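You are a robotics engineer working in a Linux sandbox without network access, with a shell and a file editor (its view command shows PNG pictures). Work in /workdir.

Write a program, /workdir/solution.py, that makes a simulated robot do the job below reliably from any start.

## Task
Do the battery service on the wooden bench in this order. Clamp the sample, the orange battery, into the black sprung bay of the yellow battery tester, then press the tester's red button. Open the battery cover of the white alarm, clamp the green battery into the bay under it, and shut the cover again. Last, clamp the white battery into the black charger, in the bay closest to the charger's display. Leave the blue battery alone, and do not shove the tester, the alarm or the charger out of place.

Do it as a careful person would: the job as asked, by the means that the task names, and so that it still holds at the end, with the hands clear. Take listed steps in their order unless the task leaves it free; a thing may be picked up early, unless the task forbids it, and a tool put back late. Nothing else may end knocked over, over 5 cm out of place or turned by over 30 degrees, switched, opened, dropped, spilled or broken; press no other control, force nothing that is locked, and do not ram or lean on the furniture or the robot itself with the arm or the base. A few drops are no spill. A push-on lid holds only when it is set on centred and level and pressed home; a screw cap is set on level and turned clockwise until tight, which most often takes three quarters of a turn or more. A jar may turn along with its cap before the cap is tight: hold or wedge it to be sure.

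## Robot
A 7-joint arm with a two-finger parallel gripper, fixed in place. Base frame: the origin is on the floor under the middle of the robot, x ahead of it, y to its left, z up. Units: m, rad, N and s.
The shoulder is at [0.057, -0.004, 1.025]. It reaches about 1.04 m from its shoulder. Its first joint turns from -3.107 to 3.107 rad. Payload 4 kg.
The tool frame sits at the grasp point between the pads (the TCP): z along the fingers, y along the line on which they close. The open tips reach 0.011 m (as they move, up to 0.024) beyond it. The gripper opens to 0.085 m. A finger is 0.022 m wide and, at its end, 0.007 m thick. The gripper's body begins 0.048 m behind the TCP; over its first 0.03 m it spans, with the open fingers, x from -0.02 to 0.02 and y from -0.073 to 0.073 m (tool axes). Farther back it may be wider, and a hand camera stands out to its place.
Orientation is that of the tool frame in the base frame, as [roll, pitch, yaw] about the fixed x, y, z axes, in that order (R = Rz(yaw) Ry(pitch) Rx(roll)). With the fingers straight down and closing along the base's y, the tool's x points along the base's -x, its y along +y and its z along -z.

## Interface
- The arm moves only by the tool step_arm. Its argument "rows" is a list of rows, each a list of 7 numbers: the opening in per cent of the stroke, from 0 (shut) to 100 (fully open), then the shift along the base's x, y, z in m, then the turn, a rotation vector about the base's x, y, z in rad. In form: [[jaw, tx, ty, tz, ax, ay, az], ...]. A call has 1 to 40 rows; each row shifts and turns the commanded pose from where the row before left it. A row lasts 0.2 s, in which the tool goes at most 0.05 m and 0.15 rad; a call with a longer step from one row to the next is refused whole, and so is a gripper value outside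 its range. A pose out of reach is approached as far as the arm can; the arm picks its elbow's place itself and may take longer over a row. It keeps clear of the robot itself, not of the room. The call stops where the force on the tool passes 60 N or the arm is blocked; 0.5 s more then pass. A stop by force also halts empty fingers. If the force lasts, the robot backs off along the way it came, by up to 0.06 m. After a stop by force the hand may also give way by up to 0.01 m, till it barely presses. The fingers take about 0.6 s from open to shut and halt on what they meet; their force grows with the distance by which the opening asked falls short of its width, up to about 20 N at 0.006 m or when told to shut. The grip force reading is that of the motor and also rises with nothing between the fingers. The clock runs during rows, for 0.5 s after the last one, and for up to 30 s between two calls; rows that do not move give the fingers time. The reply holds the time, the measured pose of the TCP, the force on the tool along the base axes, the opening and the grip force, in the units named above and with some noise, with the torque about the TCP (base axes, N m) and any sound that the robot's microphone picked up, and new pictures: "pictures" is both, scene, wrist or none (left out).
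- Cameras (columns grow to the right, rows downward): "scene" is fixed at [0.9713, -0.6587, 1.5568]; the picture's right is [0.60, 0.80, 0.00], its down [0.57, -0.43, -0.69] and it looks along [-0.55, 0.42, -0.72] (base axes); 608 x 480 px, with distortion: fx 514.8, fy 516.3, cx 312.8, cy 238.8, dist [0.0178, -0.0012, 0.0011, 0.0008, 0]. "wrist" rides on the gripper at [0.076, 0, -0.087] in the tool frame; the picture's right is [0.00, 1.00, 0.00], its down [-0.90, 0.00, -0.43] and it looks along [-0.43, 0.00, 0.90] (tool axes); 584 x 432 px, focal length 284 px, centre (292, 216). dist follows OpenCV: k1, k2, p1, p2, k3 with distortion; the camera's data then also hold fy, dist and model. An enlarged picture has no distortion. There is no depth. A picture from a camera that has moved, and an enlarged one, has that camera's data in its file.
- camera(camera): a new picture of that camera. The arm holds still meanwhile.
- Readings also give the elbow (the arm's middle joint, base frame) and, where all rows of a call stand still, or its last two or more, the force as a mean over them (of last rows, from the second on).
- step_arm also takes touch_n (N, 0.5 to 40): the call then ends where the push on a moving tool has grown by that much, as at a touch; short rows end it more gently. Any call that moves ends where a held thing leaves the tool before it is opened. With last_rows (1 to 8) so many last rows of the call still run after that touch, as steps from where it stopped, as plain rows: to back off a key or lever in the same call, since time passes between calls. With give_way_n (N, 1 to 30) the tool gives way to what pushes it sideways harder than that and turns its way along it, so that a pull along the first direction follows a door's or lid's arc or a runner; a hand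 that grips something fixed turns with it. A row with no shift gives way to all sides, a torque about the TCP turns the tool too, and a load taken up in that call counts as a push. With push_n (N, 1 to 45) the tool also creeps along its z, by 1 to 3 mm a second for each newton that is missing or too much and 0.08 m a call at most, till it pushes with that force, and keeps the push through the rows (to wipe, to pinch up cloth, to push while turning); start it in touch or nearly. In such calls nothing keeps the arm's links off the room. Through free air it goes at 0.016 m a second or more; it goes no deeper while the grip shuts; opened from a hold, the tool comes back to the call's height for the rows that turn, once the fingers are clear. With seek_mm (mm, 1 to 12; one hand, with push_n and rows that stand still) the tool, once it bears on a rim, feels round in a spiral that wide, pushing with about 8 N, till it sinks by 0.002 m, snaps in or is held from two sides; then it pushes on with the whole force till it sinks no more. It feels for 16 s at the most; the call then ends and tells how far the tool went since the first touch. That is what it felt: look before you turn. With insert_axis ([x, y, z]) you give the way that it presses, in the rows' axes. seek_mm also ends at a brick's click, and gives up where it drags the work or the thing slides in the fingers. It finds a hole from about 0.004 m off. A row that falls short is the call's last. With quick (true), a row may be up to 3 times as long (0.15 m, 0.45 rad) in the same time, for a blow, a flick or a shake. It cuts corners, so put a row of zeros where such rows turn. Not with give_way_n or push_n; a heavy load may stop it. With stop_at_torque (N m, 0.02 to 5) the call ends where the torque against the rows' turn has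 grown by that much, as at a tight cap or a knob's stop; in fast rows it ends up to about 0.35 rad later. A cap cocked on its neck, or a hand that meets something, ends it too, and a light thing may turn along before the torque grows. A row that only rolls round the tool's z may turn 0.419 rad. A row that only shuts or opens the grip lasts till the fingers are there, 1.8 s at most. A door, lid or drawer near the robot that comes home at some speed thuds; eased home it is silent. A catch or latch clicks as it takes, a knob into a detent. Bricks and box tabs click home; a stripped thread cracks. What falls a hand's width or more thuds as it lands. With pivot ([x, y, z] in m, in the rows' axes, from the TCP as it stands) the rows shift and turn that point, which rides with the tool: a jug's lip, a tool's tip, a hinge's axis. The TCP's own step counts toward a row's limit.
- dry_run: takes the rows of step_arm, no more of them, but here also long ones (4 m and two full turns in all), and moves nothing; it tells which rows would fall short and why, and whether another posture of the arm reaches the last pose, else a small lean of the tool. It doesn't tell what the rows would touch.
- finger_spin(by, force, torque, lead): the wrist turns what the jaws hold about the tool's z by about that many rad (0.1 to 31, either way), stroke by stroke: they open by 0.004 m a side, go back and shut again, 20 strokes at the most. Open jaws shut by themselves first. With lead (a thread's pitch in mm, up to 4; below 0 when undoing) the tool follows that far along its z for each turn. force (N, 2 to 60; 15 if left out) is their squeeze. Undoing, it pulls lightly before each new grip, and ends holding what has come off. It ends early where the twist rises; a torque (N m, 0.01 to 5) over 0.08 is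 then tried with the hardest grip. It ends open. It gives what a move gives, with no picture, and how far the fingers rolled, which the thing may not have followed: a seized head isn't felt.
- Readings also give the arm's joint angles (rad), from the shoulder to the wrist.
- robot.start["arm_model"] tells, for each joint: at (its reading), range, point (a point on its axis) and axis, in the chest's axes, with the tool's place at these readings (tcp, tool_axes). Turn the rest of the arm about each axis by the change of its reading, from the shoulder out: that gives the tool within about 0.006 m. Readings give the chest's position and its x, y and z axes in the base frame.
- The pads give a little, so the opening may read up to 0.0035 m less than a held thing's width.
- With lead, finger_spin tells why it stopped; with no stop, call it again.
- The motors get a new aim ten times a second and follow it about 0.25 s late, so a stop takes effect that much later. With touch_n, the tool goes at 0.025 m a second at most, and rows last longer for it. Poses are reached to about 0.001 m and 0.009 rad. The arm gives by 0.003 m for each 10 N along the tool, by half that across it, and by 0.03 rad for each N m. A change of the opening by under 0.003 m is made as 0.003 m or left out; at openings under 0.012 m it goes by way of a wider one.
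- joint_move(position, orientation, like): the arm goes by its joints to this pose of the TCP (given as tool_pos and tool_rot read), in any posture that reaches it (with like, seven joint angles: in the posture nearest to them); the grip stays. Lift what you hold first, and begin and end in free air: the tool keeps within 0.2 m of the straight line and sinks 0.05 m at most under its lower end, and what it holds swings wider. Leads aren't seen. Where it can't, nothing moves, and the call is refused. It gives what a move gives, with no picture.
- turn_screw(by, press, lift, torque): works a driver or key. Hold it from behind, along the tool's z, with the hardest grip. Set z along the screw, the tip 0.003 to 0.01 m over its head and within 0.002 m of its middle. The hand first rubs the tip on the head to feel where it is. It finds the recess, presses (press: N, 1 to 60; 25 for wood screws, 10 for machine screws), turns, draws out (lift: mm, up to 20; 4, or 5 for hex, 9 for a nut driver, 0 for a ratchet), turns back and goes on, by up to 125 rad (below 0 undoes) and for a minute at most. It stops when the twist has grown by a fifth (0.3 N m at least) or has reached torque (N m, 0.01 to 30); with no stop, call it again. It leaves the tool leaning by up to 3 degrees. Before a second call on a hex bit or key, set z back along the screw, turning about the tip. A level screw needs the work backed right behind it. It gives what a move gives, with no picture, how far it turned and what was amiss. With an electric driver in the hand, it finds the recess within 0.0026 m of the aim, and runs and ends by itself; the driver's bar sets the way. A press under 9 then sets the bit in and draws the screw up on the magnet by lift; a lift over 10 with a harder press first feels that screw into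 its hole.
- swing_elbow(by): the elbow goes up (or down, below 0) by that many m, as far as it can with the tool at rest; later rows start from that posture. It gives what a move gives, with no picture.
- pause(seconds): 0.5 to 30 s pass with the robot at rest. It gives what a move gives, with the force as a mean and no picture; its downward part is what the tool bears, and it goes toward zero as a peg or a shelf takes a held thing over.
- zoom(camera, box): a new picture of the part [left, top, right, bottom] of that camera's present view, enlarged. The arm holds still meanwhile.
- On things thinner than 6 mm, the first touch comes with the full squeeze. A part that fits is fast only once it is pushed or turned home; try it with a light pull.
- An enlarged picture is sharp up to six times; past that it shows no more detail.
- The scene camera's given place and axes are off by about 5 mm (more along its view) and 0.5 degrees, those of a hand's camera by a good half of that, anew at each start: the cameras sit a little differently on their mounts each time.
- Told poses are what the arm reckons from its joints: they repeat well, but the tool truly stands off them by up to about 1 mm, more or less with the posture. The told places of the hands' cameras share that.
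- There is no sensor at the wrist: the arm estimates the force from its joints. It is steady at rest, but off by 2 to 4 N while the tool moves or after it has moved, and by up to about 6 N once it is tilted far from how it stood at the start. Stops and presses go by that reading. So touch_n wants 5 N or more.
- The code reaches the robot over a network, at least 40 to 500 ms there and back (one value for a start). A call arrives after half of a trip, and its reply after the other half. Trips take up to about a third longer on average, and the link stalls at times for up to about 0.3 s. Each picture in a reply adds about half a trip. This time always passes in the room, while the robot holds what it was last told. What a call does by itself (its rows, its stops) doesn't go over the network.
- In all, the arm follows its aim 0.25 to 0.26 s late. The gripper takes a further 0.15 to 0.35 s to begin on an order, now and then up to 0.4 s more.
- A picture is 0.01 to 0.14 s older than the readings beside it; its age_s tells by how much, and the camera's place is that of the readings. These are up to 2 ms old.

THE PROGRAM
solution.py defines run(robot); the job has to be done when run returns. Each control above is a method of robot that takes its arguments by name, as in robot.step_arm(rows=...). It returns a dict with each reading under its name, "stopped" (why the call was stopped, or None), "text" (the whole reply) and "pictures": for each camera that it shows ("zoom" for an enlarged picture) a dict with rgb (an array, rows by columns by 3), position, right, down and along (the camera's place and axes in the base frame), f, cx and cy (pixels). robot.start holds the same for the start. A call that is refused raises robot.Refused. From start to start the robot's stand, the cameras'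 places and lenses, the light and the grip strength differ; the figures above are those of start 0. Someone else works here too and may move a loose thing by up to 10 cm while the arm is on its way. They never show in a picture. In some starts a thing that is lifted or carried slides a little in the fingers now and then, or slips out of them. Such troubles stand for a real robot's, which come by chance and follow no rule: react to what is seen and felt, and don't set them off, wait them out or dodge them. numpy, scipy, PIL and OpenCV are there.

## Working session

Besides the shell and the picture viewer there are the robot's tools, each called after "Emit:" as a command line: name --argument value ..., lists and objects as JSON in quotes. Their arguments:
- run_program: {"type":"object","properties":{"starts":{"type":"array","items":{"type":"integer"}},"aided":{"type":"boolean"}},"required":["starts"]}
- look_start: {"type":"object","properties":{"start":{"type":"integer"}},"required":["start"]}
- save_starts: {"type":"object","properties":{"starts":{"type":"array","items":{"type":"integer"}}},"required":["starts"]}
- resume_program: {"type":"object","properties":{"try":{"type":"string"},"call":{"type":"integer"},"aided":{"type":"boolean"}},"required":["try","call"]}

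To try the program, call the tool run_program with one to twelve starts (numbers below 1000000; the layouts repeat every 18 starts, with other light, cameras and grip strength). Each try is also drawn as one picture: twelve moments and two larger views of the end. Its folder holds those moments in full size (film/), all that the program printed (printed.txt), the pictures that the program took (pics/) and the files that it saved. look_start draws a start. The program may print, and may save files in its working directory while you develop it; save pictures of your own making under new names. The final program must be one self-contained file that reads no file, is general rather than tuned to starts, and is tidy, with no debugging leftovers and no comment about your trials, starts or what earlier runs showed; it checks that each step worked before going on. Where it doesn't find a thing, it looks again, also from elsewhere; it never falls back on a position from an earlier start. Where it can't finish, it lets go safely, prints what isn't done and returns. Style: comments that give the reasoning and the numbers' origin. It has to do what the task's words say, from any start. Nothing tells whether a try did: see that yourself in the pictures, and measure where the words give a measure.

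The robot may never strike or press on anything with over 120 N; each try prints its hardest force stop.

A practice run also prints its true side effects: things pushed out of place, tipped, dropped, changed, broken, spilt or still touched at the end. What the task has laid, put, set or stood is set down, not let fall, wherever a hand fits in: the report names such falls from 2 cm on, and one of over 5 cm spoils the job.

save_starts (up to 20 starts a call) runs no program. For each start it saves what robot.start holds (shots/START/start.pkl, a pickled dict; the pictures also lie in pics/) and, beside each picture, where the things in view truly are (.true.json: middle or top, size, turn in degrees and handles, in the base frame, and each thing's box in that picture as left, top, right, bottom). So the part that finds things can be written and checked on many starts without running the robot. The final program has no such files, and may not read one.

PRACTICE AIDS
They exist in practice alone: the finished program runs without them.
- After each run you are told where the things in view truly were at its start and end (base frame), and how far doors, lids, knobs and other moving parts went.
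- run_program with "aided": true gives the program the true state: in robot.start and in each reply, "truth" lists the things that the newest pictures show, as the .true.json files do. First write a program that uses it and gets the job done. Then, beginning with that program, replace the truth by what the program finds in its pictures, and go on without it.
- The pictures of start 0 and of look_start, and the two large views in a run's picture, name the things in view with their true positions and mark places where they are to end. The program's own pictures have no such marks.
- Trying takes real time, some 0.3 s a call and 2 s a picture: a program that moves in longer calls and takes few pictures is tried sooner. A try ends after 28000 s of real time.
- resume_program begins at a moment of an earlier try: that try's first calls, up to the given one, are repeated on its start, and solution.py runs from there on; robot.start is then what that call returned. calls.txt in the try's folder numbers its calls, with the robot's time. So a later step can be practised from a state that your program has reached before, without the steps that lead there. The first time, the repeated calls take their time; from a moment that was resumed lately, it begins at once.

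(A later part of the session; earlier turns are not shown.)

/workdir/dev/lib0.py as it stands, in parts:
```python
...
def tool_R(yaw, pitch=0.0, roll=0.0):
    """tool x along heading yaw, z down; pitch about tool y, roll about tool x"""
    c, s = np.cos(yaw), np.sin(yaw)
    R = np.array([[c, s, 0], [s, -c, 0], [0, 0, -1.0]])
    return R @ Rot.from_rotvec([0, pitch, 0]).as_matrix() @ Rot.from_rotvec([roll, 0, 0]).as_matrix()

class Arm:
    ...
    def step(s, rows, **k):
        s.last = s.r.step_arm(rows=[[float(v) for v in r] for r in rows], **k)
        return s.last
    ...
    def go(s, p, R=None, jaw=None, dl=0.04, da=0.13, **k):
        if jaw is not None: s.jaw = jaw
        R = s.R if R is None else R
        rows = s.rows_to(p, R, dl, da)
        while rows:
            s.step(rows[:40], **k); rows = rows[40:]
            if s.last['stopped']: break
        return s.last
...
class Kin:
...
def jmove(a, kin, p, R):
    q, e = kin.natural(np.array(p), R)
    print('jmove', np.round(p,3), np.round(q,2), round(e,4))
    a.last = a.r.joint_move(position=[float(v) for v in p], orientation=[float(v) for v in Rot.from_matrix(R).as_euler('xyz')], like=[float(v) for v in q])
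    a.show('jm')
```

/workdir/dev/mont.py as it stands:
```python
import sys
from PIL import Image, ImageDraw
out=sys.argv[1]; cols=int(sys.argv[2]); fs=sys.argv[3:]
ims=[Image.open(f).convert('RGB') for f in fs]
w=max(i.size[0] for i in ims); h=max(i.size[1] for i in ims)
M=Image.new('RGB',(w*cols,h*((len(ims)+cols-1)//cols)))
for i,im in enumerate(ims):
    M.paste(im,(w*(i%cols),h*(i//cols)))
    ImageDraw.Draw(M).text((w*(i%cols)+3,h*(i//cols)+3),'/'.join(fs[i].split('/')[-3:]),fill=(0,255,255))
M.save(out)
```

View /tmp/a.png

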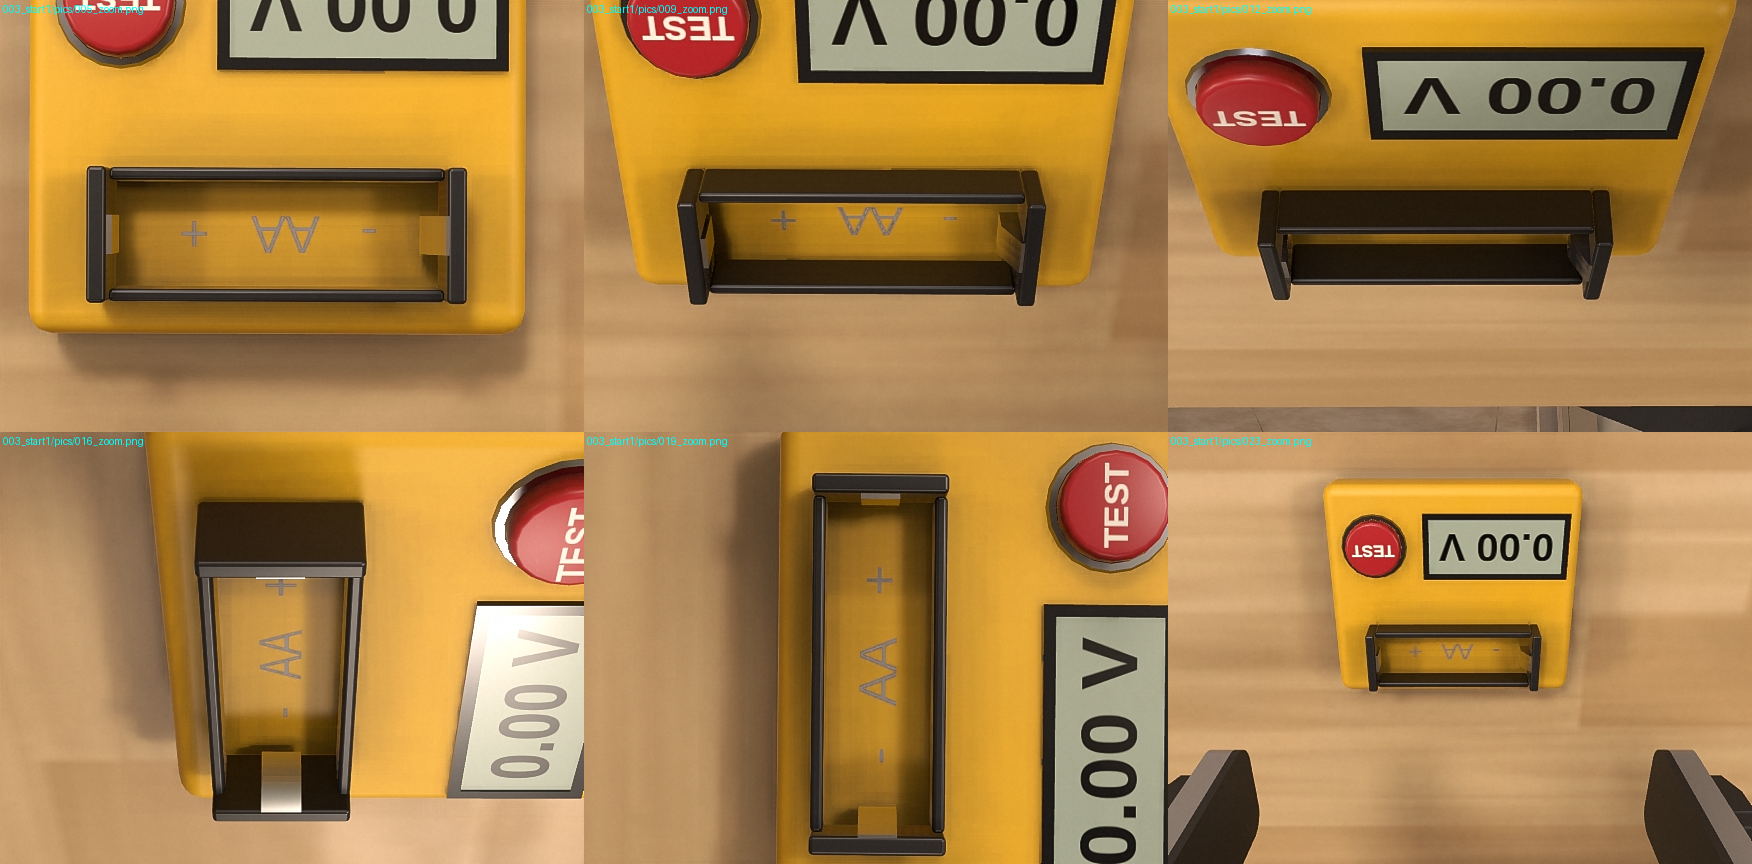

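View /tmp/b.png

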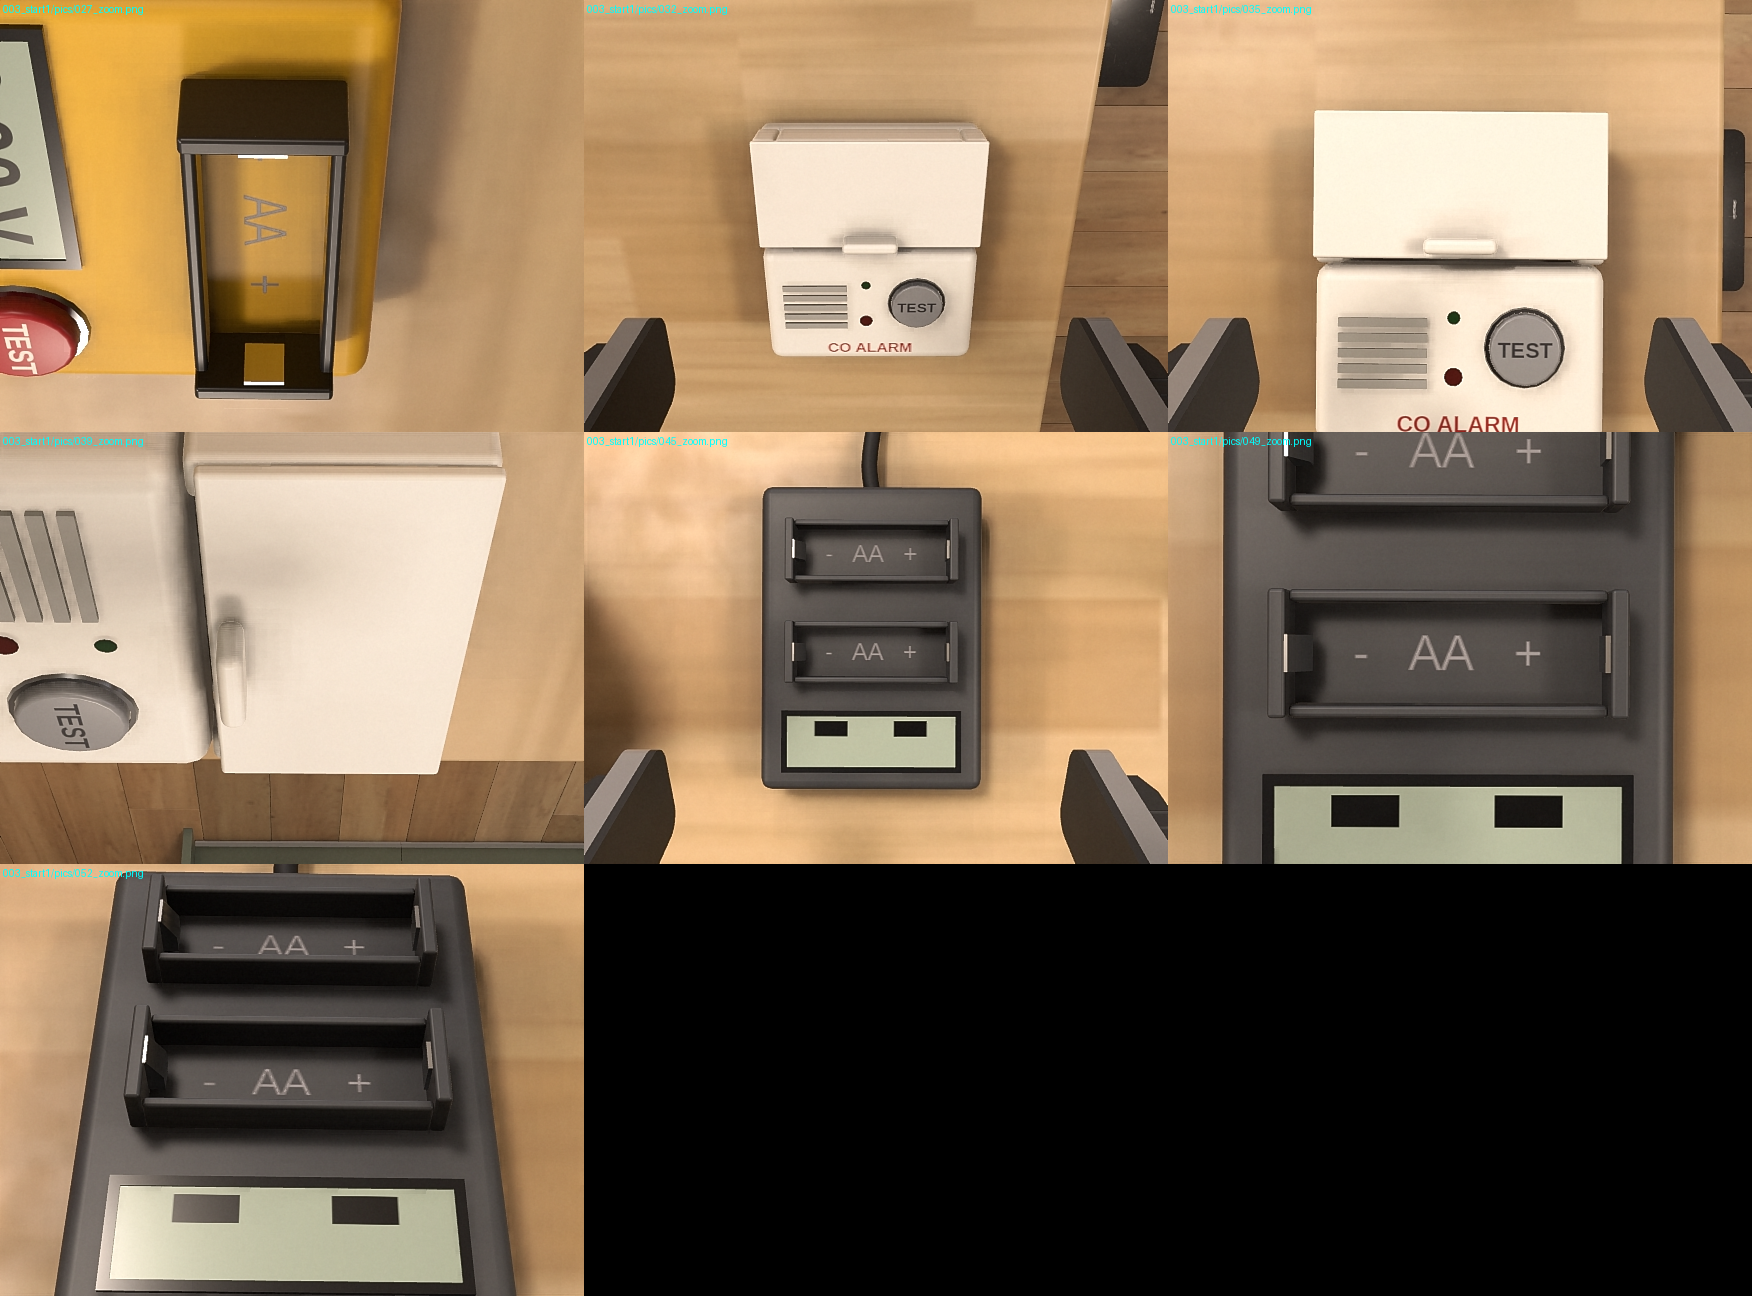

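```bash
cd /workdir; cat >> dev/lib0.py <<'EOF'

def settle(a, p, R, n=3, tol=0.0003, verbose=True):
    a.go(p, R)
    for i in range(n):
        e = np.array(p)-a.p; rv = Rot.from_matrix(R @ a.R.T).as_rotvec()
        if verbose: print('   err', np.round(e*1000,2), np.round(rv*1000,1))
        if np.linalg.norm(e) < tol and np.linalg.norm(rv) < 0.004: break
        a.step([[a.jaw,*e,*rv]])
def zoom(a, pt, z):
    R = a.R; cam = a.p + R @ np.array([0.076,0,-0.087])
    d = np.array(pt)-cam
    al = R @ np.array([-0.43,0,0.903]); dn = R @ np.array([-0.903,0,-0.43]); rt = R[:,1]
    u = 292+284.2*(d@rt)/(d@al); v = 216+284.2*(d@dn)/(d@al)
    u = np.clip(u, 292/z, 584-292/z); v = np.clip(v, 216/z, 432-216/z)
    return a.r.zoom(camera='wrist', box=[float(x) for x in (u-292/z, v-216/z, u+292/z, v+216/z)])['pictures']['zoom']
def szoom(a, pt, z=6):
    c = a.r.start['pictures']['scene'] if 'scene' in a.r.start.get('pictures',{}) else a.r.camera(camera='scene')['pictures']['scene']
    d = np.array(pt)-c['position']
    u = c['cx']+c['f']*(d@c['right'])/(d@c['along']); v = c['cy']+c['f']*(d@c['down'])/(d@c['along'])
    u = np.clip(u, 304/z, 608-304/z); v = np.clip(v, 240/z, 480-240/z)
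    return a.r.zoom(camera='scene', box=[float(x) for x in (u-304/z, v-240/z, u+304/z, v+240/z)])['pictures']['zoom']
def snd(a):
    t=[l for l in a.last['text'].split('\n') if l.split(':')[0] not in ('clock','tool_pos','tool_rot','force','torque','gripper_width','finger_force','joint angles','elbow','chest position','chest axes') and not l.startswith('joints allow')]
    if t: print('     TEXT', t)
def brief(a, tag=''):
    l=a.last; print(tag, l['clock'], 'p', l['tool_pos'], 'F', l['force'], 'T', l['torque'], 'w', l['gripper_width'], l['finger_force'], l['stopped'] or ''); snd(a)
EOF
cat dev/lib0.py > solution.py; cat >> solution.py <<'EOF'

def run(robot):
    a = Arm(robot); kin = Kin(robot.start)
    bat = np.array([0.4133,-0.2372,0.857]); tb = np.array([0.447,-0.0367,0.866])
    R = tool_R(np.radians(-135))
    jmove(a, kin, [0.40,-0.15,1.05], R)
    # tip length: touch the table
    settle(a, [0.37,-0.10,0.885], R); a.go(a.p, jaw=17); brief(a)
    for i in range(14):
        a.step([[a.jaw,0,0,-0.001,0,0,0]]); brief(a,'tip')
        if a.last['force'][2] > 12: break
    a.go(a.p+[0,0,0.06], jaw=40)
    settle(a, bat+[0,0,0.07], R)
    zoom(a, bat, 3)
    settle(a, bat+[0,0,0.021], R)
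    zoom(a, bat, 3)
    a.go(a.p, jaw=0); brief(a,'grip')
    zoom(a, bat, 3)
    a.go(a.p+[0,0,0.08]); brief(a,'lift')
    zoom(a, a.p-[0,0,0.021], 3)
    a.go(tb+[0,0,0.09], tool_R(np.radians(-45)))
    R = tool_R(np.radians(45))
    settle(a, tb+[0,0,0.09], R)
    zoom(a, tb, 2)
    settle(a, tb+[0,0,0.021+0.007+0.016], R)
    zoom(a, tb+[0,0,0.01], 3); szoom(a, tb)
    for i in range(16):
        a.step([[a.jaw,0,0,-0.001,0,0,0]]); brief(a,'down')
        if a.last['force'][2] > 20: break
    zoom(a, tb+[0,0,0.01], 3); szoom(a, tb)
    a.go(a.p, jaw=30); brief(a,'open')
    a.go(a.p+[0,0,0.04]); 
    zoom(a, tb+[0,0,0.01], 3); szoom(a, tb)
    a.go(a.p, jaw=0)
    settle(a, tb+[0,0,0.024+0.0145+0.010], R)
    for i in range(22):
        a.step([[a.jaw,0,0,-0.001,0,0,0]]); brief(a,'press')
        if a.last['force'][2] > 25: break
    a.go(a.p+[0,0,0.05], jaw=60)
    zoom(a, tb+[0,0,0.01], 3); szoom(a, tb)
EOF
```

```text
(no output)
```

Emit:
run_program --starts '[1]' --aided true

```text
start 1: the program ran to its end; ended at 101 s after 99 calls; force stops 0; side effects: none; picture: runs/004_start1/film.png
truly, at the start (base frame, m): rechargeable battery middle [0.413, -0.237, 0.857], turned 135.0 degrees; battery tester bay top [0.447, -0.037, 0.866], turned 45.0 degrees; battery tester test button middle [0.492, -0.045, 0.868], slid to -0.0 (shut 0.0, open 0.002); alarm battery cover middle [0.352, -0.487, 0.882], turned to -0.0 degrees (shut 0.0, open 105.0); rechargeable battery middle [0.258, -0.293, 0.857], turned -45.0 degrees; alarm battery bay top [0.351, -0.485, 0.862], turned -135.0 degrees; rechargeable battery middle [0.336, -0.159, 0.857], turned 135.0 degrees; charger front bay top [0.643, -0.41, 0.87], turned -135.0 degrees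; battery tester middle [0.461, -0.051, 0.863], turned 45.0 degrees; rechargeable battery middle [0.244, -0.209, 0.857], turned 135.0 degrees; blusher brush middle [0.608, -0.099, 0.863], turned 50.0 degrees; foundation brush middle [0.651, -0.142, 0.86], turned 50.0 degrees
truly, at the end (base frame, m): rechargeable battery middle [0.449, -0.034, 0.873], turned -46.0 degrees; battery tester bay top [0.448, -0.034, 0.866], turned 43.0 degrees; battery tester test button middle [0.493, -0.044, 0.868], slid to -0.0 (shut 0.0, open 0.002); alarm battery cover middle [0.352, -0.487, 0.882], turned to -0.0 degrees (shut 0.0, open 105.0); rechargeable battery middle [0.258, -0.293, 0.857], turned -45.0 degrees; alarm battery bay top [0.351, -0.485, 0.862], turned -135.0 degrees; rechargeable battery middle [0.336, -0.159, 0.857], turned 135.0 degrees; charger front bay top [0.643, -0.41, 0.87], turned -135.0 degrees; battery tester middle [0.462, -0.049, 0.863], turned 43.0 degrees; blusher brush middle [0.608, -0.099, 0.863], turned 50.0 degrees; foundation brush middle [0.651, -0.142, 0.86], turned 50.0 degrees; rechargeable battery middle [0.244, -0.209, 0.857], turned 135.0 degrees; brush washer power button middle [0.722, -0.248, 0.89], slid to -0.0 (shut 0.0, open 0.002); nail buffer middle [0.778, 0.056, 0.861], turned 37.0 degrees; comb middle [0.82, -0.014, 0.852], turned 48.0 degrees; steriliser box start button middle [0.845, -0.124, 0.892], slid to -0.0 (shut 0.0, open 0.002)
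truly, parts that move: battery tester test button slides from 0 (shut) to 2 (open) mm: -0 at the start, -0 to -0 on the way, -0 at the end; alarm battery cover turns from 0 (shut) to 105 (open) degrees: -0 at the start, -0 to -0 on the way, -0 at the end; alarm test button slides from 0 (shut) to 2 (open) mm: -0 at the start, -0 to -0 on the way, -0 at the end; brush washer power button slides from 0 (shut) to 2 (open) mm: -0 at the start, -0 to -0 on the way, -0 at the end; steriliser box start button slides from 0 (shut) to 2 (open) mm: -0 at the start, -0 to -0 on the way, -0 at the end; battery tester bay spring slides from 0 (shut) to 2 (open) mm: -0 at the start, -0 to 1.7 on the way, 1.7 at the end
.06] w 0.0144 26.9 
down 70.2 p [0.4476, -0.0369, 0.8998] F [-1.0, -1.3, 12.8] T [0.06, -0.09, 0.06] w 0.0144 26.6 
down 71.0 p [0.4476, -0.0369, 0.8997] F [-1.6, -1.1, 14.9] T [0.03, -0.08, 0.06] w 0.0144 26.5 
open 73.6 p [0.4464, -0.0374, 0.9001] F [-0.6, -1.6, 3.0] T [0.32, 0.0, 0.04] w 0.026 0.1 
     TEXT ['mean force: [-0.72, -1.62, 3.32]']
   err [0.2 0.3 0.6] [ 1.7 -2.5  2.4]
   err [-0.4 -0.4 -0.2] [ 2.5 -0.3  2.4]
   err [-0.1 -0.3 -0.2] [-3.8  3.2 -5.6]
press 80.7 p [0.4468, -0.0374, 0.9133] F [-2.4, 0.5, 2.0] T [-0.09, -0.3, 0.07] w 0.0 21.9 
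press 81.6 p [0.4468, -0.0374, 0.9133] F [-2.7, 0.6, 3.8] T [-0.09, -0.27, 0.07] w 0.0 16.9 
press 82.5 p [0.4468, -0.0375, 0.9128] F [-2.6, 1.2, 4.9] T [-0.15, -0.26, 0.04] w 0.0 17.0 
press 83.3 p [0.4468, -0.0376, 0.9124] F [-2.6, 0.8, 4.9] T [-0.11, -0.28, 0.03] w 0.0 17.5 
press 84.2 p [0.4467, -0.0379, 0.9114] F [-2.4, 0.4, 6.1] T [-0.06, -0.21, 0.08] w 0.0 17.2 
press 85.0 p [0.4467, -0.038, 0.9112] F [-2.9, 0.5, 7.6] T [-0.01, -0.24, 0.09] w 0.0 17.4 
press 85.9 p [0.447, -0.0379, 0.9101] F [-2.0, 0.2, 7.9] T [-0.03, -0.16, 0.05] w 0.0 16.8 
press 86.7 p [0.4471, -0.038, 0.9092] F [-2.6, -1.0, 7.8] T [0.1, -0.21, 0.11] w 0.0 17.8 
press 87.6 p [0.4468, -0.0377, 0.9084] F [-0.8, -2.0, 8.1] T [0.19, 0.0, 0.01] w 0.0 16.8 
press 88.5 p [0.447, -0.0379, 0.9073] F [-1.9, -1.0, 8.5] T [0.06, 0.04, 0.02] w 0.0 17.8 
press 89.3 p [0.4471, -0.038, 0.9067] F [-1.8, -1.5, 8.8] T [0.18, 0.05, 0.09] w 0.0 16.7 
press 90.2 p [0.4471, -0.0376, 0.9056] F [-1.4, -2.5, 8.1] T [0.24, -0.1, 0.12] w 0.0 17.1 
press 91.0 p [0.4473, -0.0374, 0.905] F [-2.4, -1.8, 8.8] T [0.22, -0.09, 0.08] w 0.0 16.9 
press 91.9 p [0.4474, -0.0374, 0.9049] F [-2.8, -1.6, 10.1] T [0.2, -0.06, 0.06] w 0.0 17.1 
press 92.8 p [0.4474, -0.0373, 0.9049] F [-1.8, -2.5, 11.9] T [0.16, -0.05, 0.08] w 0.0 17.2 
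press 93.6 p [0.4474, -0.0372, 0.9048] F [-2.2, -2.5, 14.0] T [0.15, -0.02, 0.08] w 0.0 17.3 
press 94.5 p [0.4475, -0.0372, 0.9048] F [-2.7, -2.5, 16.4] T [0.13, 0.03, 0.08] w 0.0 17.1 
press 95.3 p [0.4476, -0.0371, 0.9047] F [-3.3, -2.6, 18.4] T [0.14, 0.03, 0.06] w 0.0 17.3 
press 96.2 p [0.4476, -0.037, 0.9047] F [-3.9, -2.7, 20.8] T [0.14, 0.05, 0.06] w 0.0 17.4 
press 97.1 p [0.4477, -0.037, 0.9047] F [-4.3, -2.6, 23.0] T [0.11, 0.1, 0.05] w 0.0 17.2 
press 97.9 p [0.4478, -0.037, 0.9047] F [-3.8, -1.3, 25.0] T [0.11, 0.12, 0.03] w 0.0 17.1 
press 98.8 p [0.4479, -0.0373, 0.9045] F [-4.6, -1.5, 27.1] T [0.14, 0.1, 0.08] w 0.0 16.8
```

```bash
cd /workdir; grep -v press runs/004_start1/printed.txt; python3 dev/mont.py /tmp/a.png 4 $(ls runs/004_start1/pics/*zoom.png)
```

```text
jmove [ 0.4  -0.15  1.05] [-0.42  0.16 -0.    1.67  0.    1.31 -1.94] 0.0
jm t 13.4 p [0.4002, -0.1497, 1.05] r [-3.14, 0.0, -2.353] F [-1.3, -0.8, 0.0] T [0.02, -0.04, 0.01] w 0.0853 ff 0.1 q [-0.386, 0.159, 0.037, 1.67, -0.005, 1.309, -1.929] stop None
   err [0.2 0.3 0.1] [ 2.5 -0.3 -1.2]
   err [-0.3 -0.3  0.1] [-1.1 -6.8  6.8]
   err [0.1 0.5 0. ] [-3.8  6.1 -2.2]
 19.5 p [0.3698, -0.1, 0.8852] F [-1.2, -2.1, 1.6] T [0.17, -0.13, 0.06] w 0.014 0.1 
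     TEXT ['mean force: [-1.26, -2.17, 1.62]']
tip 20.4 p [0.37, -0.1, 0.8842] F [-1.2, -1.2, 2.4] T [0.05, -0.12, 0.12] w 0.014 0.1 
tip 21.2 p [0.37, -0.1003, 0.8833] F [-0.6, -1.8, 2.2] T [0.17, 0.0, 0.04] w 0.014 0.1 
tip 22.1 p [0.3696, -0.1002, 0.8821] F [-1.1, -2.0, 2.3] T [0.14, -0.08, -0.06] w 0.014 0.0 
tip 22.9 p [0.3698, -0.1002, 0.8811] F [-1.1, -1.5, 1.7] T [0.16, -0.15, 0.03] w 0.014 0.1 
tip 23.8 p [0.3696, -0.1002, 0.8797] F [-1.7, -1.1, 1.7] T [0.04, -0.12, 0.23] w 0.014 0.2 
tip 24.7 p [0.3693, -0.1002, 0.8789] F [-0.6, -1.2, 2.5] T [0.08, 0.08, 0.22] w 0.014 0.0 
tip 25.5 p [0.3697, -0.1002, 0.878] F [-0.8, -0.1, 3.2] T [-0.01, 0.0, 0.13] w 0.014 0.0 
tip 26.4 p [0.3696, -0.1, 0.877] F [-1.3, -0.2, 3.0] T [-0.09, -0.09, 0.25] w 0.014 0.1 
tip 27.2 p [0.3696, -0.1002, 0.8756] F [-1.4, -1.0, 2.6] T [0.09, -0.02, 0.17] w 0.014 0.0 
tip 28.1 p [0.3698, -0.1003, 0.8754] F [-1.0, -0.8, 3.6] T [0.05, -0.04, 0.17] w 0.014 0.0 
tip 28.9 p [0.3698, -0.1003, 0.8754] F [-1.5, -0.6, 5.3] T [0.09, -0.03, 0.16] w 0.014 0.0 
tip 29.8 p [0.3698, -0.1004, 0.8753] F [-2.4, -0.4, 7.8] T [0.11, -0.04, 0.17] w 0.014 0.0 
tip 30.7 p [0.3698, -0.1004, 0.8753] F [-2.9, -0.3, 10.3] T [0.13, -0.03, 0.16] w 0.014 0.1 
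tip 31.5 p [0.3698, -0.1004, 0.8753] F [-3.5, -0.2, 12.6] T [0.15, -0.03, 0.17] w 0.014 0.1 
   err [-0.1  0.6  0.7] [-5.4 -2.5  4.8]
   err [-0.8  0.  -0.7] [ 6.8 -5.9 -3.2]
   err [-0.3 -0.5  0.3] [-1.1 -1.1 -3.2]
   err [ 0.  -0.4 -0.3] [ 2.5  2.5 -3.2]
   err [-0.2 -0.4 -0.8] [ 3.9  4.  -3.2]
   err [0.1 0.7 0.2] [-2.5 -2.5  4.8]
grip 42.2 p [0.4137, -0.2368, 0.8779] F [-1.3, -0.7, 0.6] T [-0.02, 0.01, -0.03] w 0.0144 27.5 
     TEXT ['mean force: [-1.26, -0.53, 0.54]']
lift 43.6 p [0.4131, -0.2372, 0.9579] F [-1.0, -0.5, -0.1] T [0.04, 0.04, -0.2] w 0.0144 26.6 
   err [-0.5  0.4 -0.1] [6.1 3.2 1.4]
   err [ 0.1 -0.3 -0.1] [-0.4 -1.8 -5.6]
   err [ 0.1 -0.4  0.1] [ 0.3 -2.5  3.4]
   err [ 0.1 -0.5  0.1] [ 6.1  3.3 -5.6]
   err [-1.   0.2 -0.2] [ 0.3 -2.5  3.4]
   err [ 0.2 -0.6  0. ] [ 0.3 -2.5  3.4]
down 58.1 p [0.4464, -0.0371, 0.9101] F [-0.1, -1.7, -0.8] T [0.28, 0.16, 0.04] w 0.0144 27.0 
down 59.0 p [0.4466, -0.0371, 0.9087] F [-0.1, -1.6, 0.3] T [0.3, 0.12, 0.04] w 0.0144 26.9 
down 59.9 p [0.4466, -0.0369, 0.9074] F [-0.1, -1.4, 0.5] T [0.24, 0.05, 0.14] w 0.0144 26.4 
down 60.7 p [0.4466, -0.0371, 0.9062] F [0.0, -0.9, 1.4] T [0.11, 0.07, 0.13] w 0.0144 26.8 
down 61.6 p [0.4465, -0.037, 0.9051] F [-1.0, -1.0, 1.7] T [0.04, -0.04, 0.1] w 0.0144 27.0 
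down 62.4 p [0.4468, -0.0372, 0.9041] F [-0.2, -0.8, 2.6] T [0.03, -0.16, 0.06] w 0.0144 27.0 
down 63.3 p [0.4468, -0.0371, 0.9037] F [-0.2, -0.6, 3.8] T [0.05, -0.11, 0.07] w 0.0144 26.7 
down 64.2 p [0.4468, -0.0371, 0.9033] F [-0.1, -0.8, 4.4] T [0.06, -0.04, 0.11] w 0.0144 27.0 
down 65.0 p [0.4471, -0.0369, 0.9025] F [-0.9, -0.6, 6.2] T [-0.05, -0.04, 0.05] w 0.0144 27.1 
down 65.9 p [0.4472, -0.0369, 0.9021] F [-1.8, -0.5, 7.4] T [0.0, -0.12, 0.04] w 0.0144 26.7 
down 66.7 p [0.4473, -0.0369, 0.9019] F [-1.8, -0.5, 7.5] T [-0.01, -0.1, 0.03] w 0.0144 26.9 
down 67.6 p [0.4472, -0.037, 0.9008] F [-1.8, -0.7, 9.3] T [0.03, -0.16, 0.05] w 0.0144 26.7 
down 68.5 p [0.4472, -0.037, 0.9004] F [-1.8, -0.3, 10.4] T [-0.02, -0.15, 0.05] w 0.0144 26.9 
down 69.3 p [0.4476, -0.037, 0.8998] F [-1.7, -0.4, 11.2] T [0.08, -0.09, 0.06] w 0.0144 26.9 
down 70.2 p [0.4476, -0.0369, 0.8998] F [-1.0, -1.3, 12.8] T [0.06, -0.09, 0.06] w 0.0144 26.6 
down 71.0 p [0.4476, -0.0369, 0.8997] F [-1.6, -1.1, 14.9] T [0.03, -0.08, 0.06] w 0.0144 26.5 
open 73.6 p [0.4464, -0.0374, 0.9001] F [-0.6, -1.6, 3.0] T [0.32, 0.0, 0.04] w 0.026 0.1 
     TEXT ['mean force: [-0.72, -1.62, 3.32]']
   err [0.2 0.3 0.6] [ 1.7 -2.5  2.4]
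   err [-0.4 -0.4 -0.2] [ 2.5 -0.3  2.4]
   err [-0.1 -0.3 -0.2] [-3.8  3.2 -5.6]
```

View /tmp/a.png

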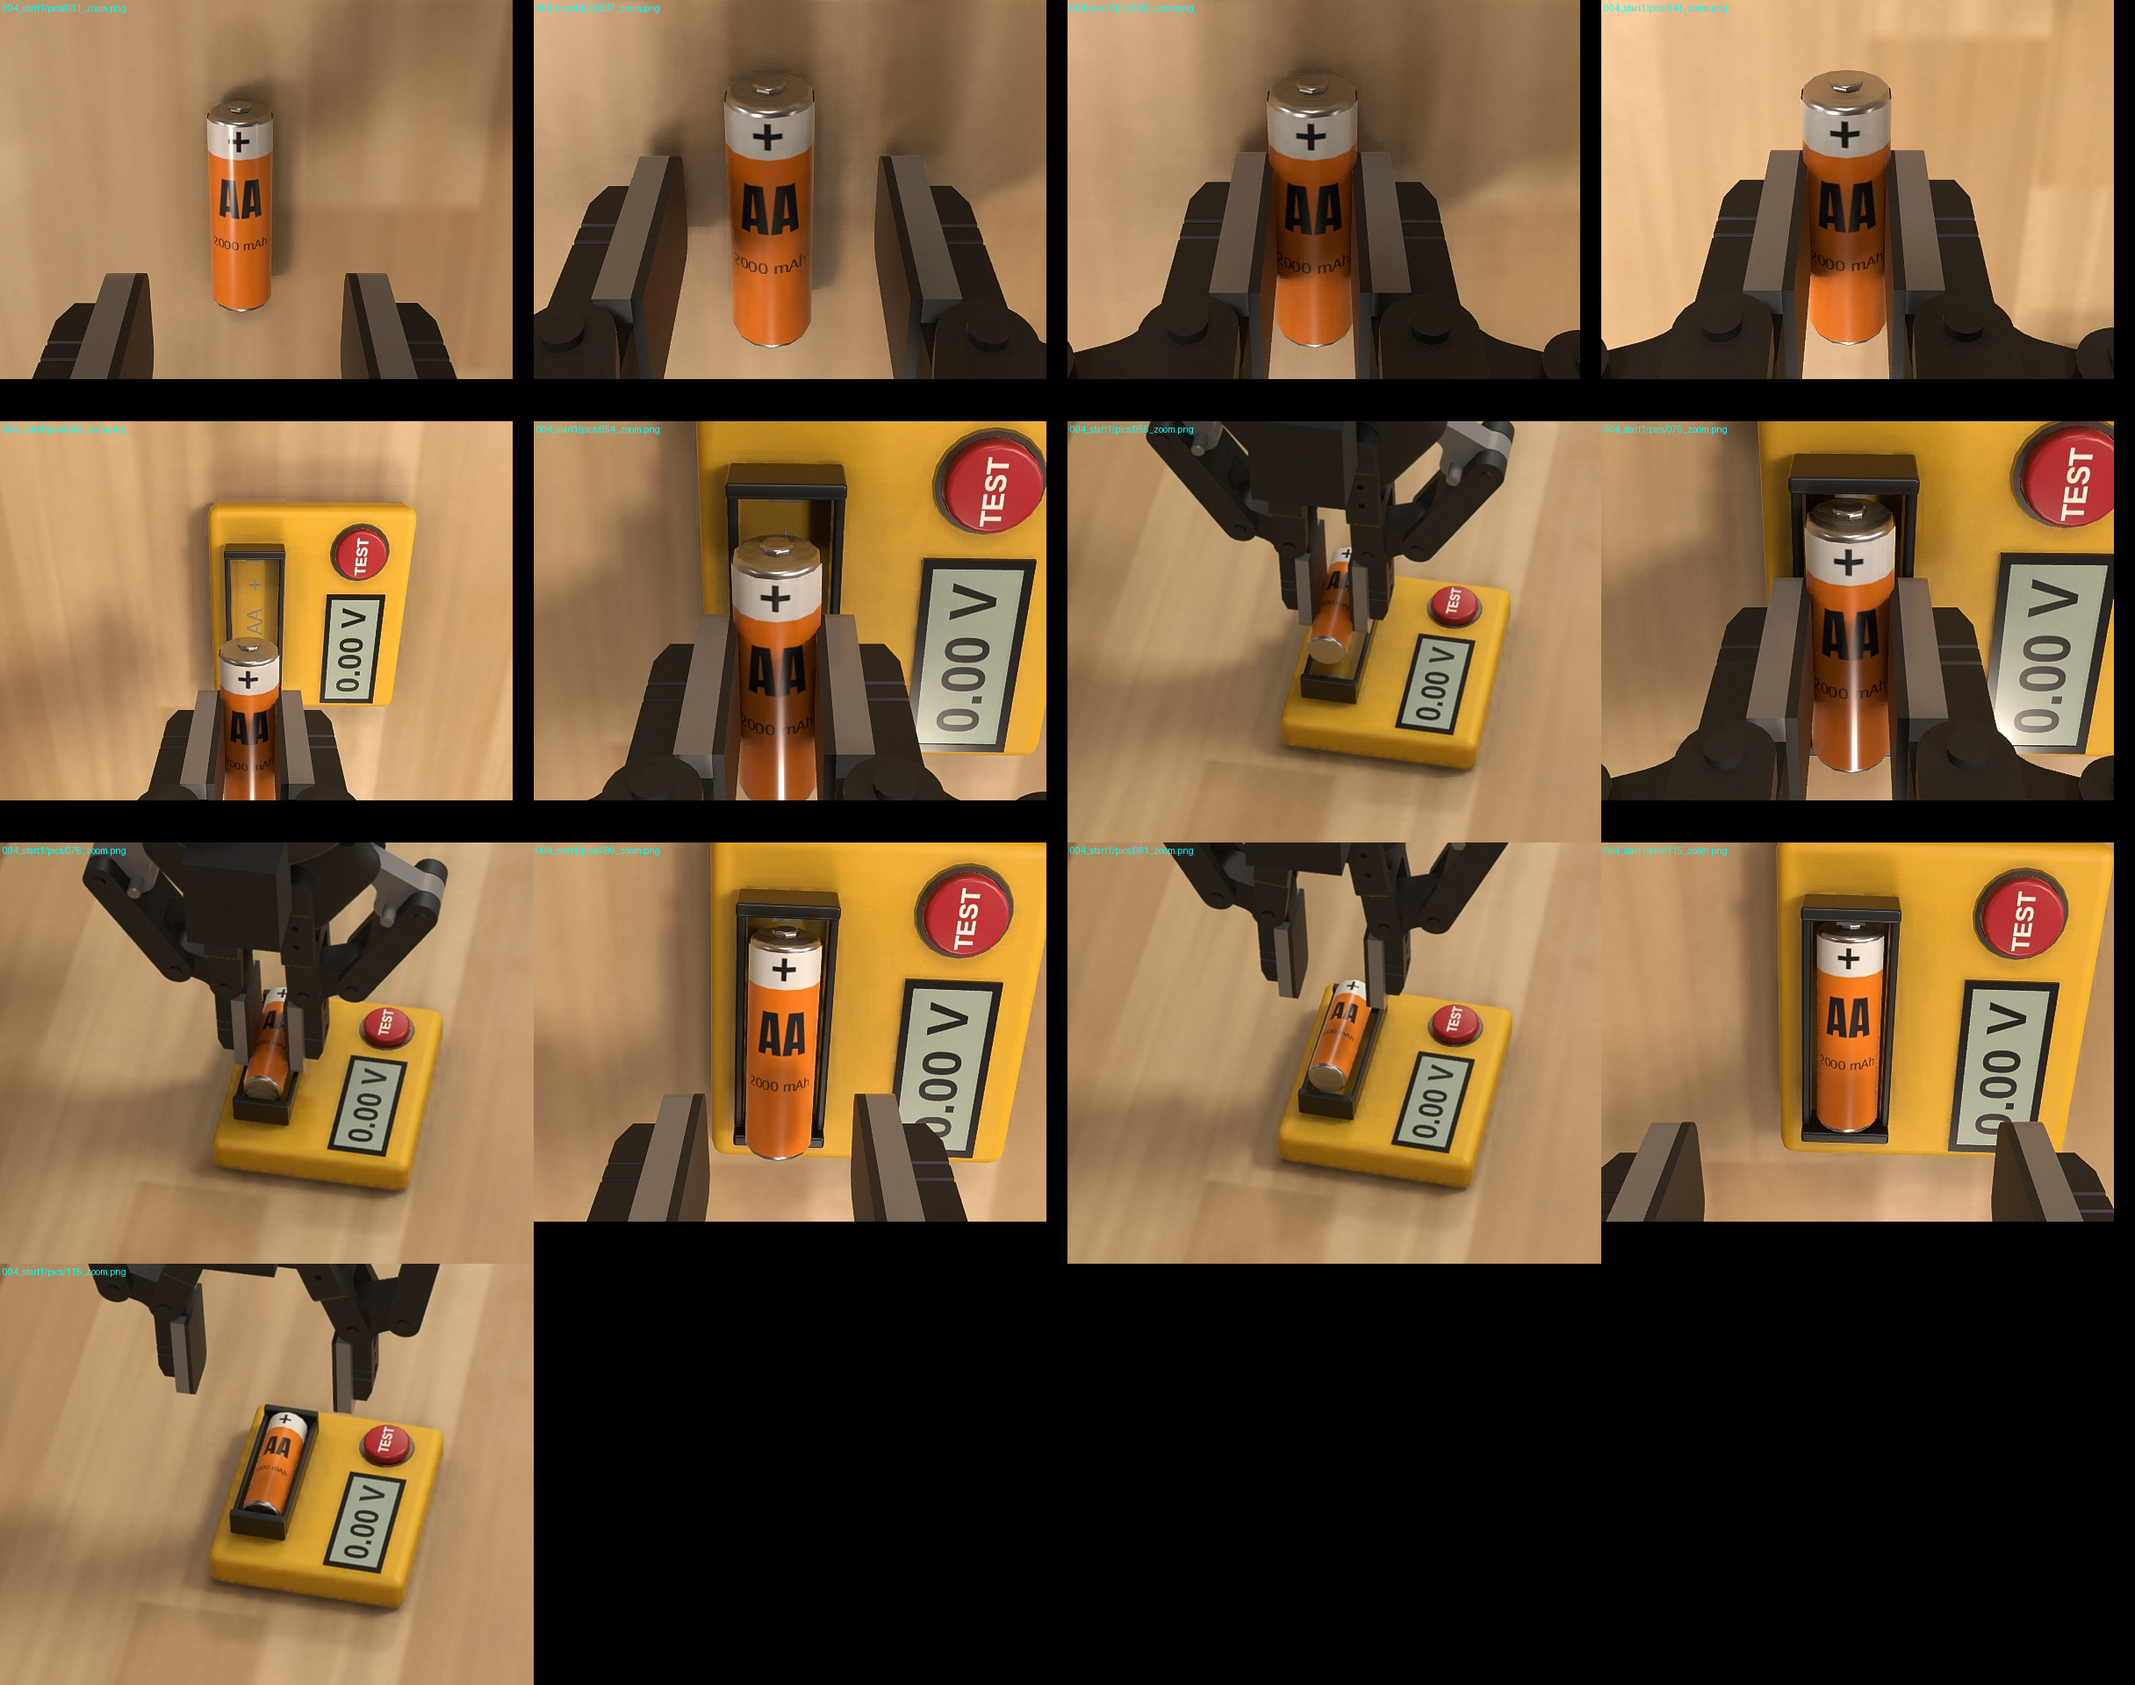

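```bash
cd /workdir; cat dev/lib0.py > solution.py; cat >> solution.py <<'EOF'

def run(robot):
    a = Arm(robot); kin = Kin(robot.start)
    P = np.array([0.372,-0.5065,0.880]); H = np.array([0.339,-0.4735,0.889])
    u = np.array([1,1,0])/2**.5
    R = tool_R(np.radians(-45), np.radians(45))
    corner = np.array([H[0],H[1],0.886])
    tcp = corner - 0.0245*R[:,2] + 0.011*R[:,0]
    jmove(a, kin, tcp+[0,0,0.12], R)
    a.go(tcp+[0,0,0.03], R, jaw=45)
    zoom(a, H, 2); szoom(a, H)
    a.go(tcp, R); brief(a)
    zoom(a, H, 3); szoom(a, H)
    a.go(a.p, jaw=0); brief(a, 'grip')
    zoom(a, H, 3); szoom(a, H)
    ang = 0
    for d in [1,1,1,1,1,1,2,2,2,3,5,5,5,5,5,5]:
        ang += d
        Q = Rot.from_rotvec(u*np.radians(ang)).as_matrix(); Q0 = Rot.from_rotvec(u*np.radians(ang-d)).as_matrix()
        a.step([[a.jaw, *((Q-Q0)@(tcp-P)), *(u*np.radians(d))]]); brief(a, f'ang {ang}')
        if ang in (4,10,25,45): 
            r=szoom(a, H)
    a.go(a.p, jaw=45); brief(a,'open')
    szoom(a,H)
    a.go(a.p+[0,0,0.08]); szoom(a,H); zoom(a,H,2)
    a.go(a.p+[-0.08,0.08,0], tool_R(np.radians(-45), np.radians(65))); zoom(a,H,2)
EOF
```

```text
(no output)
```

Emit:
run_program --starts '[1]' --aided true

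```text
start 1: the program ran to its end; ended at 37 s after 37 calls; force stops 0; side effects: none; picture: runs/005_start1/film.png
truly, at the start (base frame, m): rechargeable battery middle [0.413, -0.237, 0.857], turned 135.0 degrees; battery tester bay top [0.447, -0.037, 0.866], turned 45.0 degrees; battery tester test button middle [0.492, -0.045, 0.868], slid to -0.0 (shut 0.0, open 0.002); alarm battery cover middle [0.352, -0.487, 0.882], turned to -0.0 degrees (shut 0.0, open 105.0); rechargeable battery middle [0.258, -0.293, 0.857], turned -45.0 degrees; alarm battery bay top [0.351, -0.485, 0.862], turned -135.0 degrees; rechargeable battery middle [0.336, -0.159, 0.857], turned 135.0 degrees; charger front bay top [0.643, -0.41, 0.87], turned -135.0 degrees; battery tester middle [0.461, -0.051, 0.863], turned 45.0 degrees; rechargeable battery middle [0.244, -0.209, 0.857], turned 135.0 degrees; blusher brush middle [0.608, -0.099, 0.863], turned 50.0 degrees; foundation brush middle [0.651, -0.142, 0.86], turned 50.0 degrees
truly, at the end (base frame, m): rechargeable battery middle [0.413, -0.237, 0.857], turned 135.0 degrees; battery tester bay top [0.447, -0.037, 0.866], turned 45.0 degrees; battery tester test button middle [0.492, -0.045, 0.868], slid to -0.0 (shut 0.0, open 0.002); alarm battery cover middle [0.36, -0.495, 0.9], turned to 42.6 degrees (shut 0.0, open 105.0); alarm battery bay top [0.352, -0.487, 0.862], turned -134.0 degrees; rechargeable battery middle [0.336, -0.159, 0.857], turned 135.0 degrees; charger front bay top [0.643, -0.41, 0.87], turned -135.0 degrees; alarm test button middle [0.3, -0.467, 0.884], slid to -0.0 (shut 0.0, open 0.002); carbon monoxide alarm middle [0.332, -0.467, 0.866], turned -134.0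 degrees; alarm battery bay spring middle [0.37, -0.469, 0.868], slid to -0.0 (shut 0.0, open 0.002); electric toothbrush power button middle [0.54, -0.534, 0.957], slid to -0.0 (shut 0.0, open 0.002); toothbrush head middle [0.55, -0.543, 1.05], turned -135.0 degrees; dental retainer middle [0.444, -0.614, 0.855], turned -135.0 degrees; electric toothbrush middle [0.551, -0.545, 0.937], turned -135.0 degrees; toothbrush charger middle [0.551, -0.545, 0.866], turned -135.0 degrees; water jug middle [0.53, -0.693, 0.922], turned 145.0 degrees
truly, parts that move: battery tester test button slides from 0 (shut) to 2 (open) mm: -0 at the start, -0 to -0 on the way, -0 at the end; alarm battery cover turns from 0 (shut) to 105 (open) degrees: -0 at the start, -0 to 42.6 on the way, 42.6 at the end; alarm test button slides from 0 (shut) to 2 (open) mm: -0 at the start, -0 to -0 on the way, -0 at the end; electric toothbrush power button slides from 0 (shut) to 2 (open) mm: -0 at the start, -0 to -0 on the way, -0 at the end; alarm battery bay spring slides from 0 (shut) to 2 (open) mm: -0 at the start, -0 to -0 on the way, -0 at the end
jmove [ 0.332 -0.467  1.031] [-1.21  0.19 -0.    2.02 -1.02  0.35  1.3 ] 0.0
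jm t 8.8 p [0.3324, -0.467, 1.0306] r [3.141, -0.784, -0.787] F [0.0, 1.1, -0.2] T [-0.12, 0.11, -0.12] w 0.0853 ff 0.1 q [-1.196, 0.195, 0.021, 2.018, -1.019, 0.356, 1.3] stop None
 12.1 p [0.3321, -0.467, 0.9115] F [-1.3, 0.5, 0.7] T [-0.15, 0.02, -0.02] w 0.038 0.0 
grip 14.0 p [0.3318, -0.4672, 0.9117] F [-2.6, 0.3, 0.9] T [-0.09, -0.06, 0.06] w 0.024 26.9 
     TEXT ['mean force: [-2.05, 0.35, 0.98]']
ang 1 15.4 p [0.3319, -0.4678, 0.9121] F [-1.2, 0.5, 0.6] T [-0.1, -0.04, -0.06] w 0.024 26.6 
ang 2 16.4 p [0.333, -0.4682, 0.9131] F [-2.1, -1.2, -0.9] T [0.04, -0.09, 0.0] w 0.024 27.0 
ang 3 17.2 p [0.3336, -0.4683, 0.9147] F [-2.7, 0.3, -2.0] T [-0.18, -0.3, -0.08] w 0.024 26.6 
ang 4 18.2 p [0.3335, -0.4689, 0.9161] F [0.6, -1.6, 1.5] T [0.18, 0.02, -0.13] w 0.024 26.8 
ang 5 19.4 p [0.3333, -0.4687, 0.9165] F [0.7, -0.1, 2.3] T [0.05, 0.27, -0.23] w 0.024 26.3 
ang 6 20.2 p [0.3343, -0.4703, 0.9166] F [-0.1, 0.7, 1.4] T [-0.06, 0.07, -0.23] w 0.024 26.9 
ang 8 21.2 p [0.3356, -0.4705, 0.9186] F [0.7, 0.2, -0.6] T [0.02, 0.19, -0.33] w 0.024 26.2 
ang 10 22.1 p [0.337, -0.4713, 0.9208] F [-0.7, -0.5, -0.8] T [-0.04, -0.03, -0.34] w 0.024 26.8 
ang 12 23.1 p [0.3375, -0.4721, 0.9221] F [-0.2, 0.8, -0.5] T [-0.16, 0.02, -0.26] w 0.024 27.3 
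ang 15 24.0 p [0.3389, -0.474, 0.9248] F [-2.3, 0.4, -1.5] T [-0.22, -0.12, -0.11] w 0.024 27.0 
ang 20 24.9 p [0.341, -0.4774, 0.9288] F [-0.7, -0.1, -0.4] T [-0.02, 0.11, -0.16] w 0.024 26.6 
ang 25 25.7 p [0.3447, -0.48, 0.9326] F [-1.9, 0.4, -0.7] T [-0.03, -0.01, -0.11] w 0.024 26.7 
ang 30 26.8 p [0.3477, -0.4837, 0.9352] F [-1.6, -1.1, 0.1] T [0.21, 0.01, -0.12] w 0.024 27.1 
ang 35 27.7 p [0.3524, -0.4866, 0.9383] F [-1.2, -2.1, 0.8] T [0.17, -0.02, 0.08] w 0.024 27.0 
ang 40 28.5 p [0.3555, -0.4903, 0.9407] F [-0.5, 0.2, 0.3] T [0.01, -0.03, -0.08] w 0.024 26.4 
ang 45 29.4 p [0.3589, -0.4944, 0.9424] F [-1.3, 0.2, 1.5] T [-0.05, -0.02, 0.0] w 0.024 26.7 
open 30.7 p [0.359, -0.4944, 0.9424] F [-1.3, -0.1, 1.1] T [-0.03, -0.04, 0.02] w 0.038 0.0 
     TEXT ['mean force: [-1.4, -0.22, 1.14]']
```

```bash
cd /workdir; python3 dev/mont.py /tmp/a.png 3 $(ls runs/005_start1/pics/*zoom.png | sed -n '3p;4p;5p;7p;9p;10p;12p;13p;14p')
```

```text
(no output)
```

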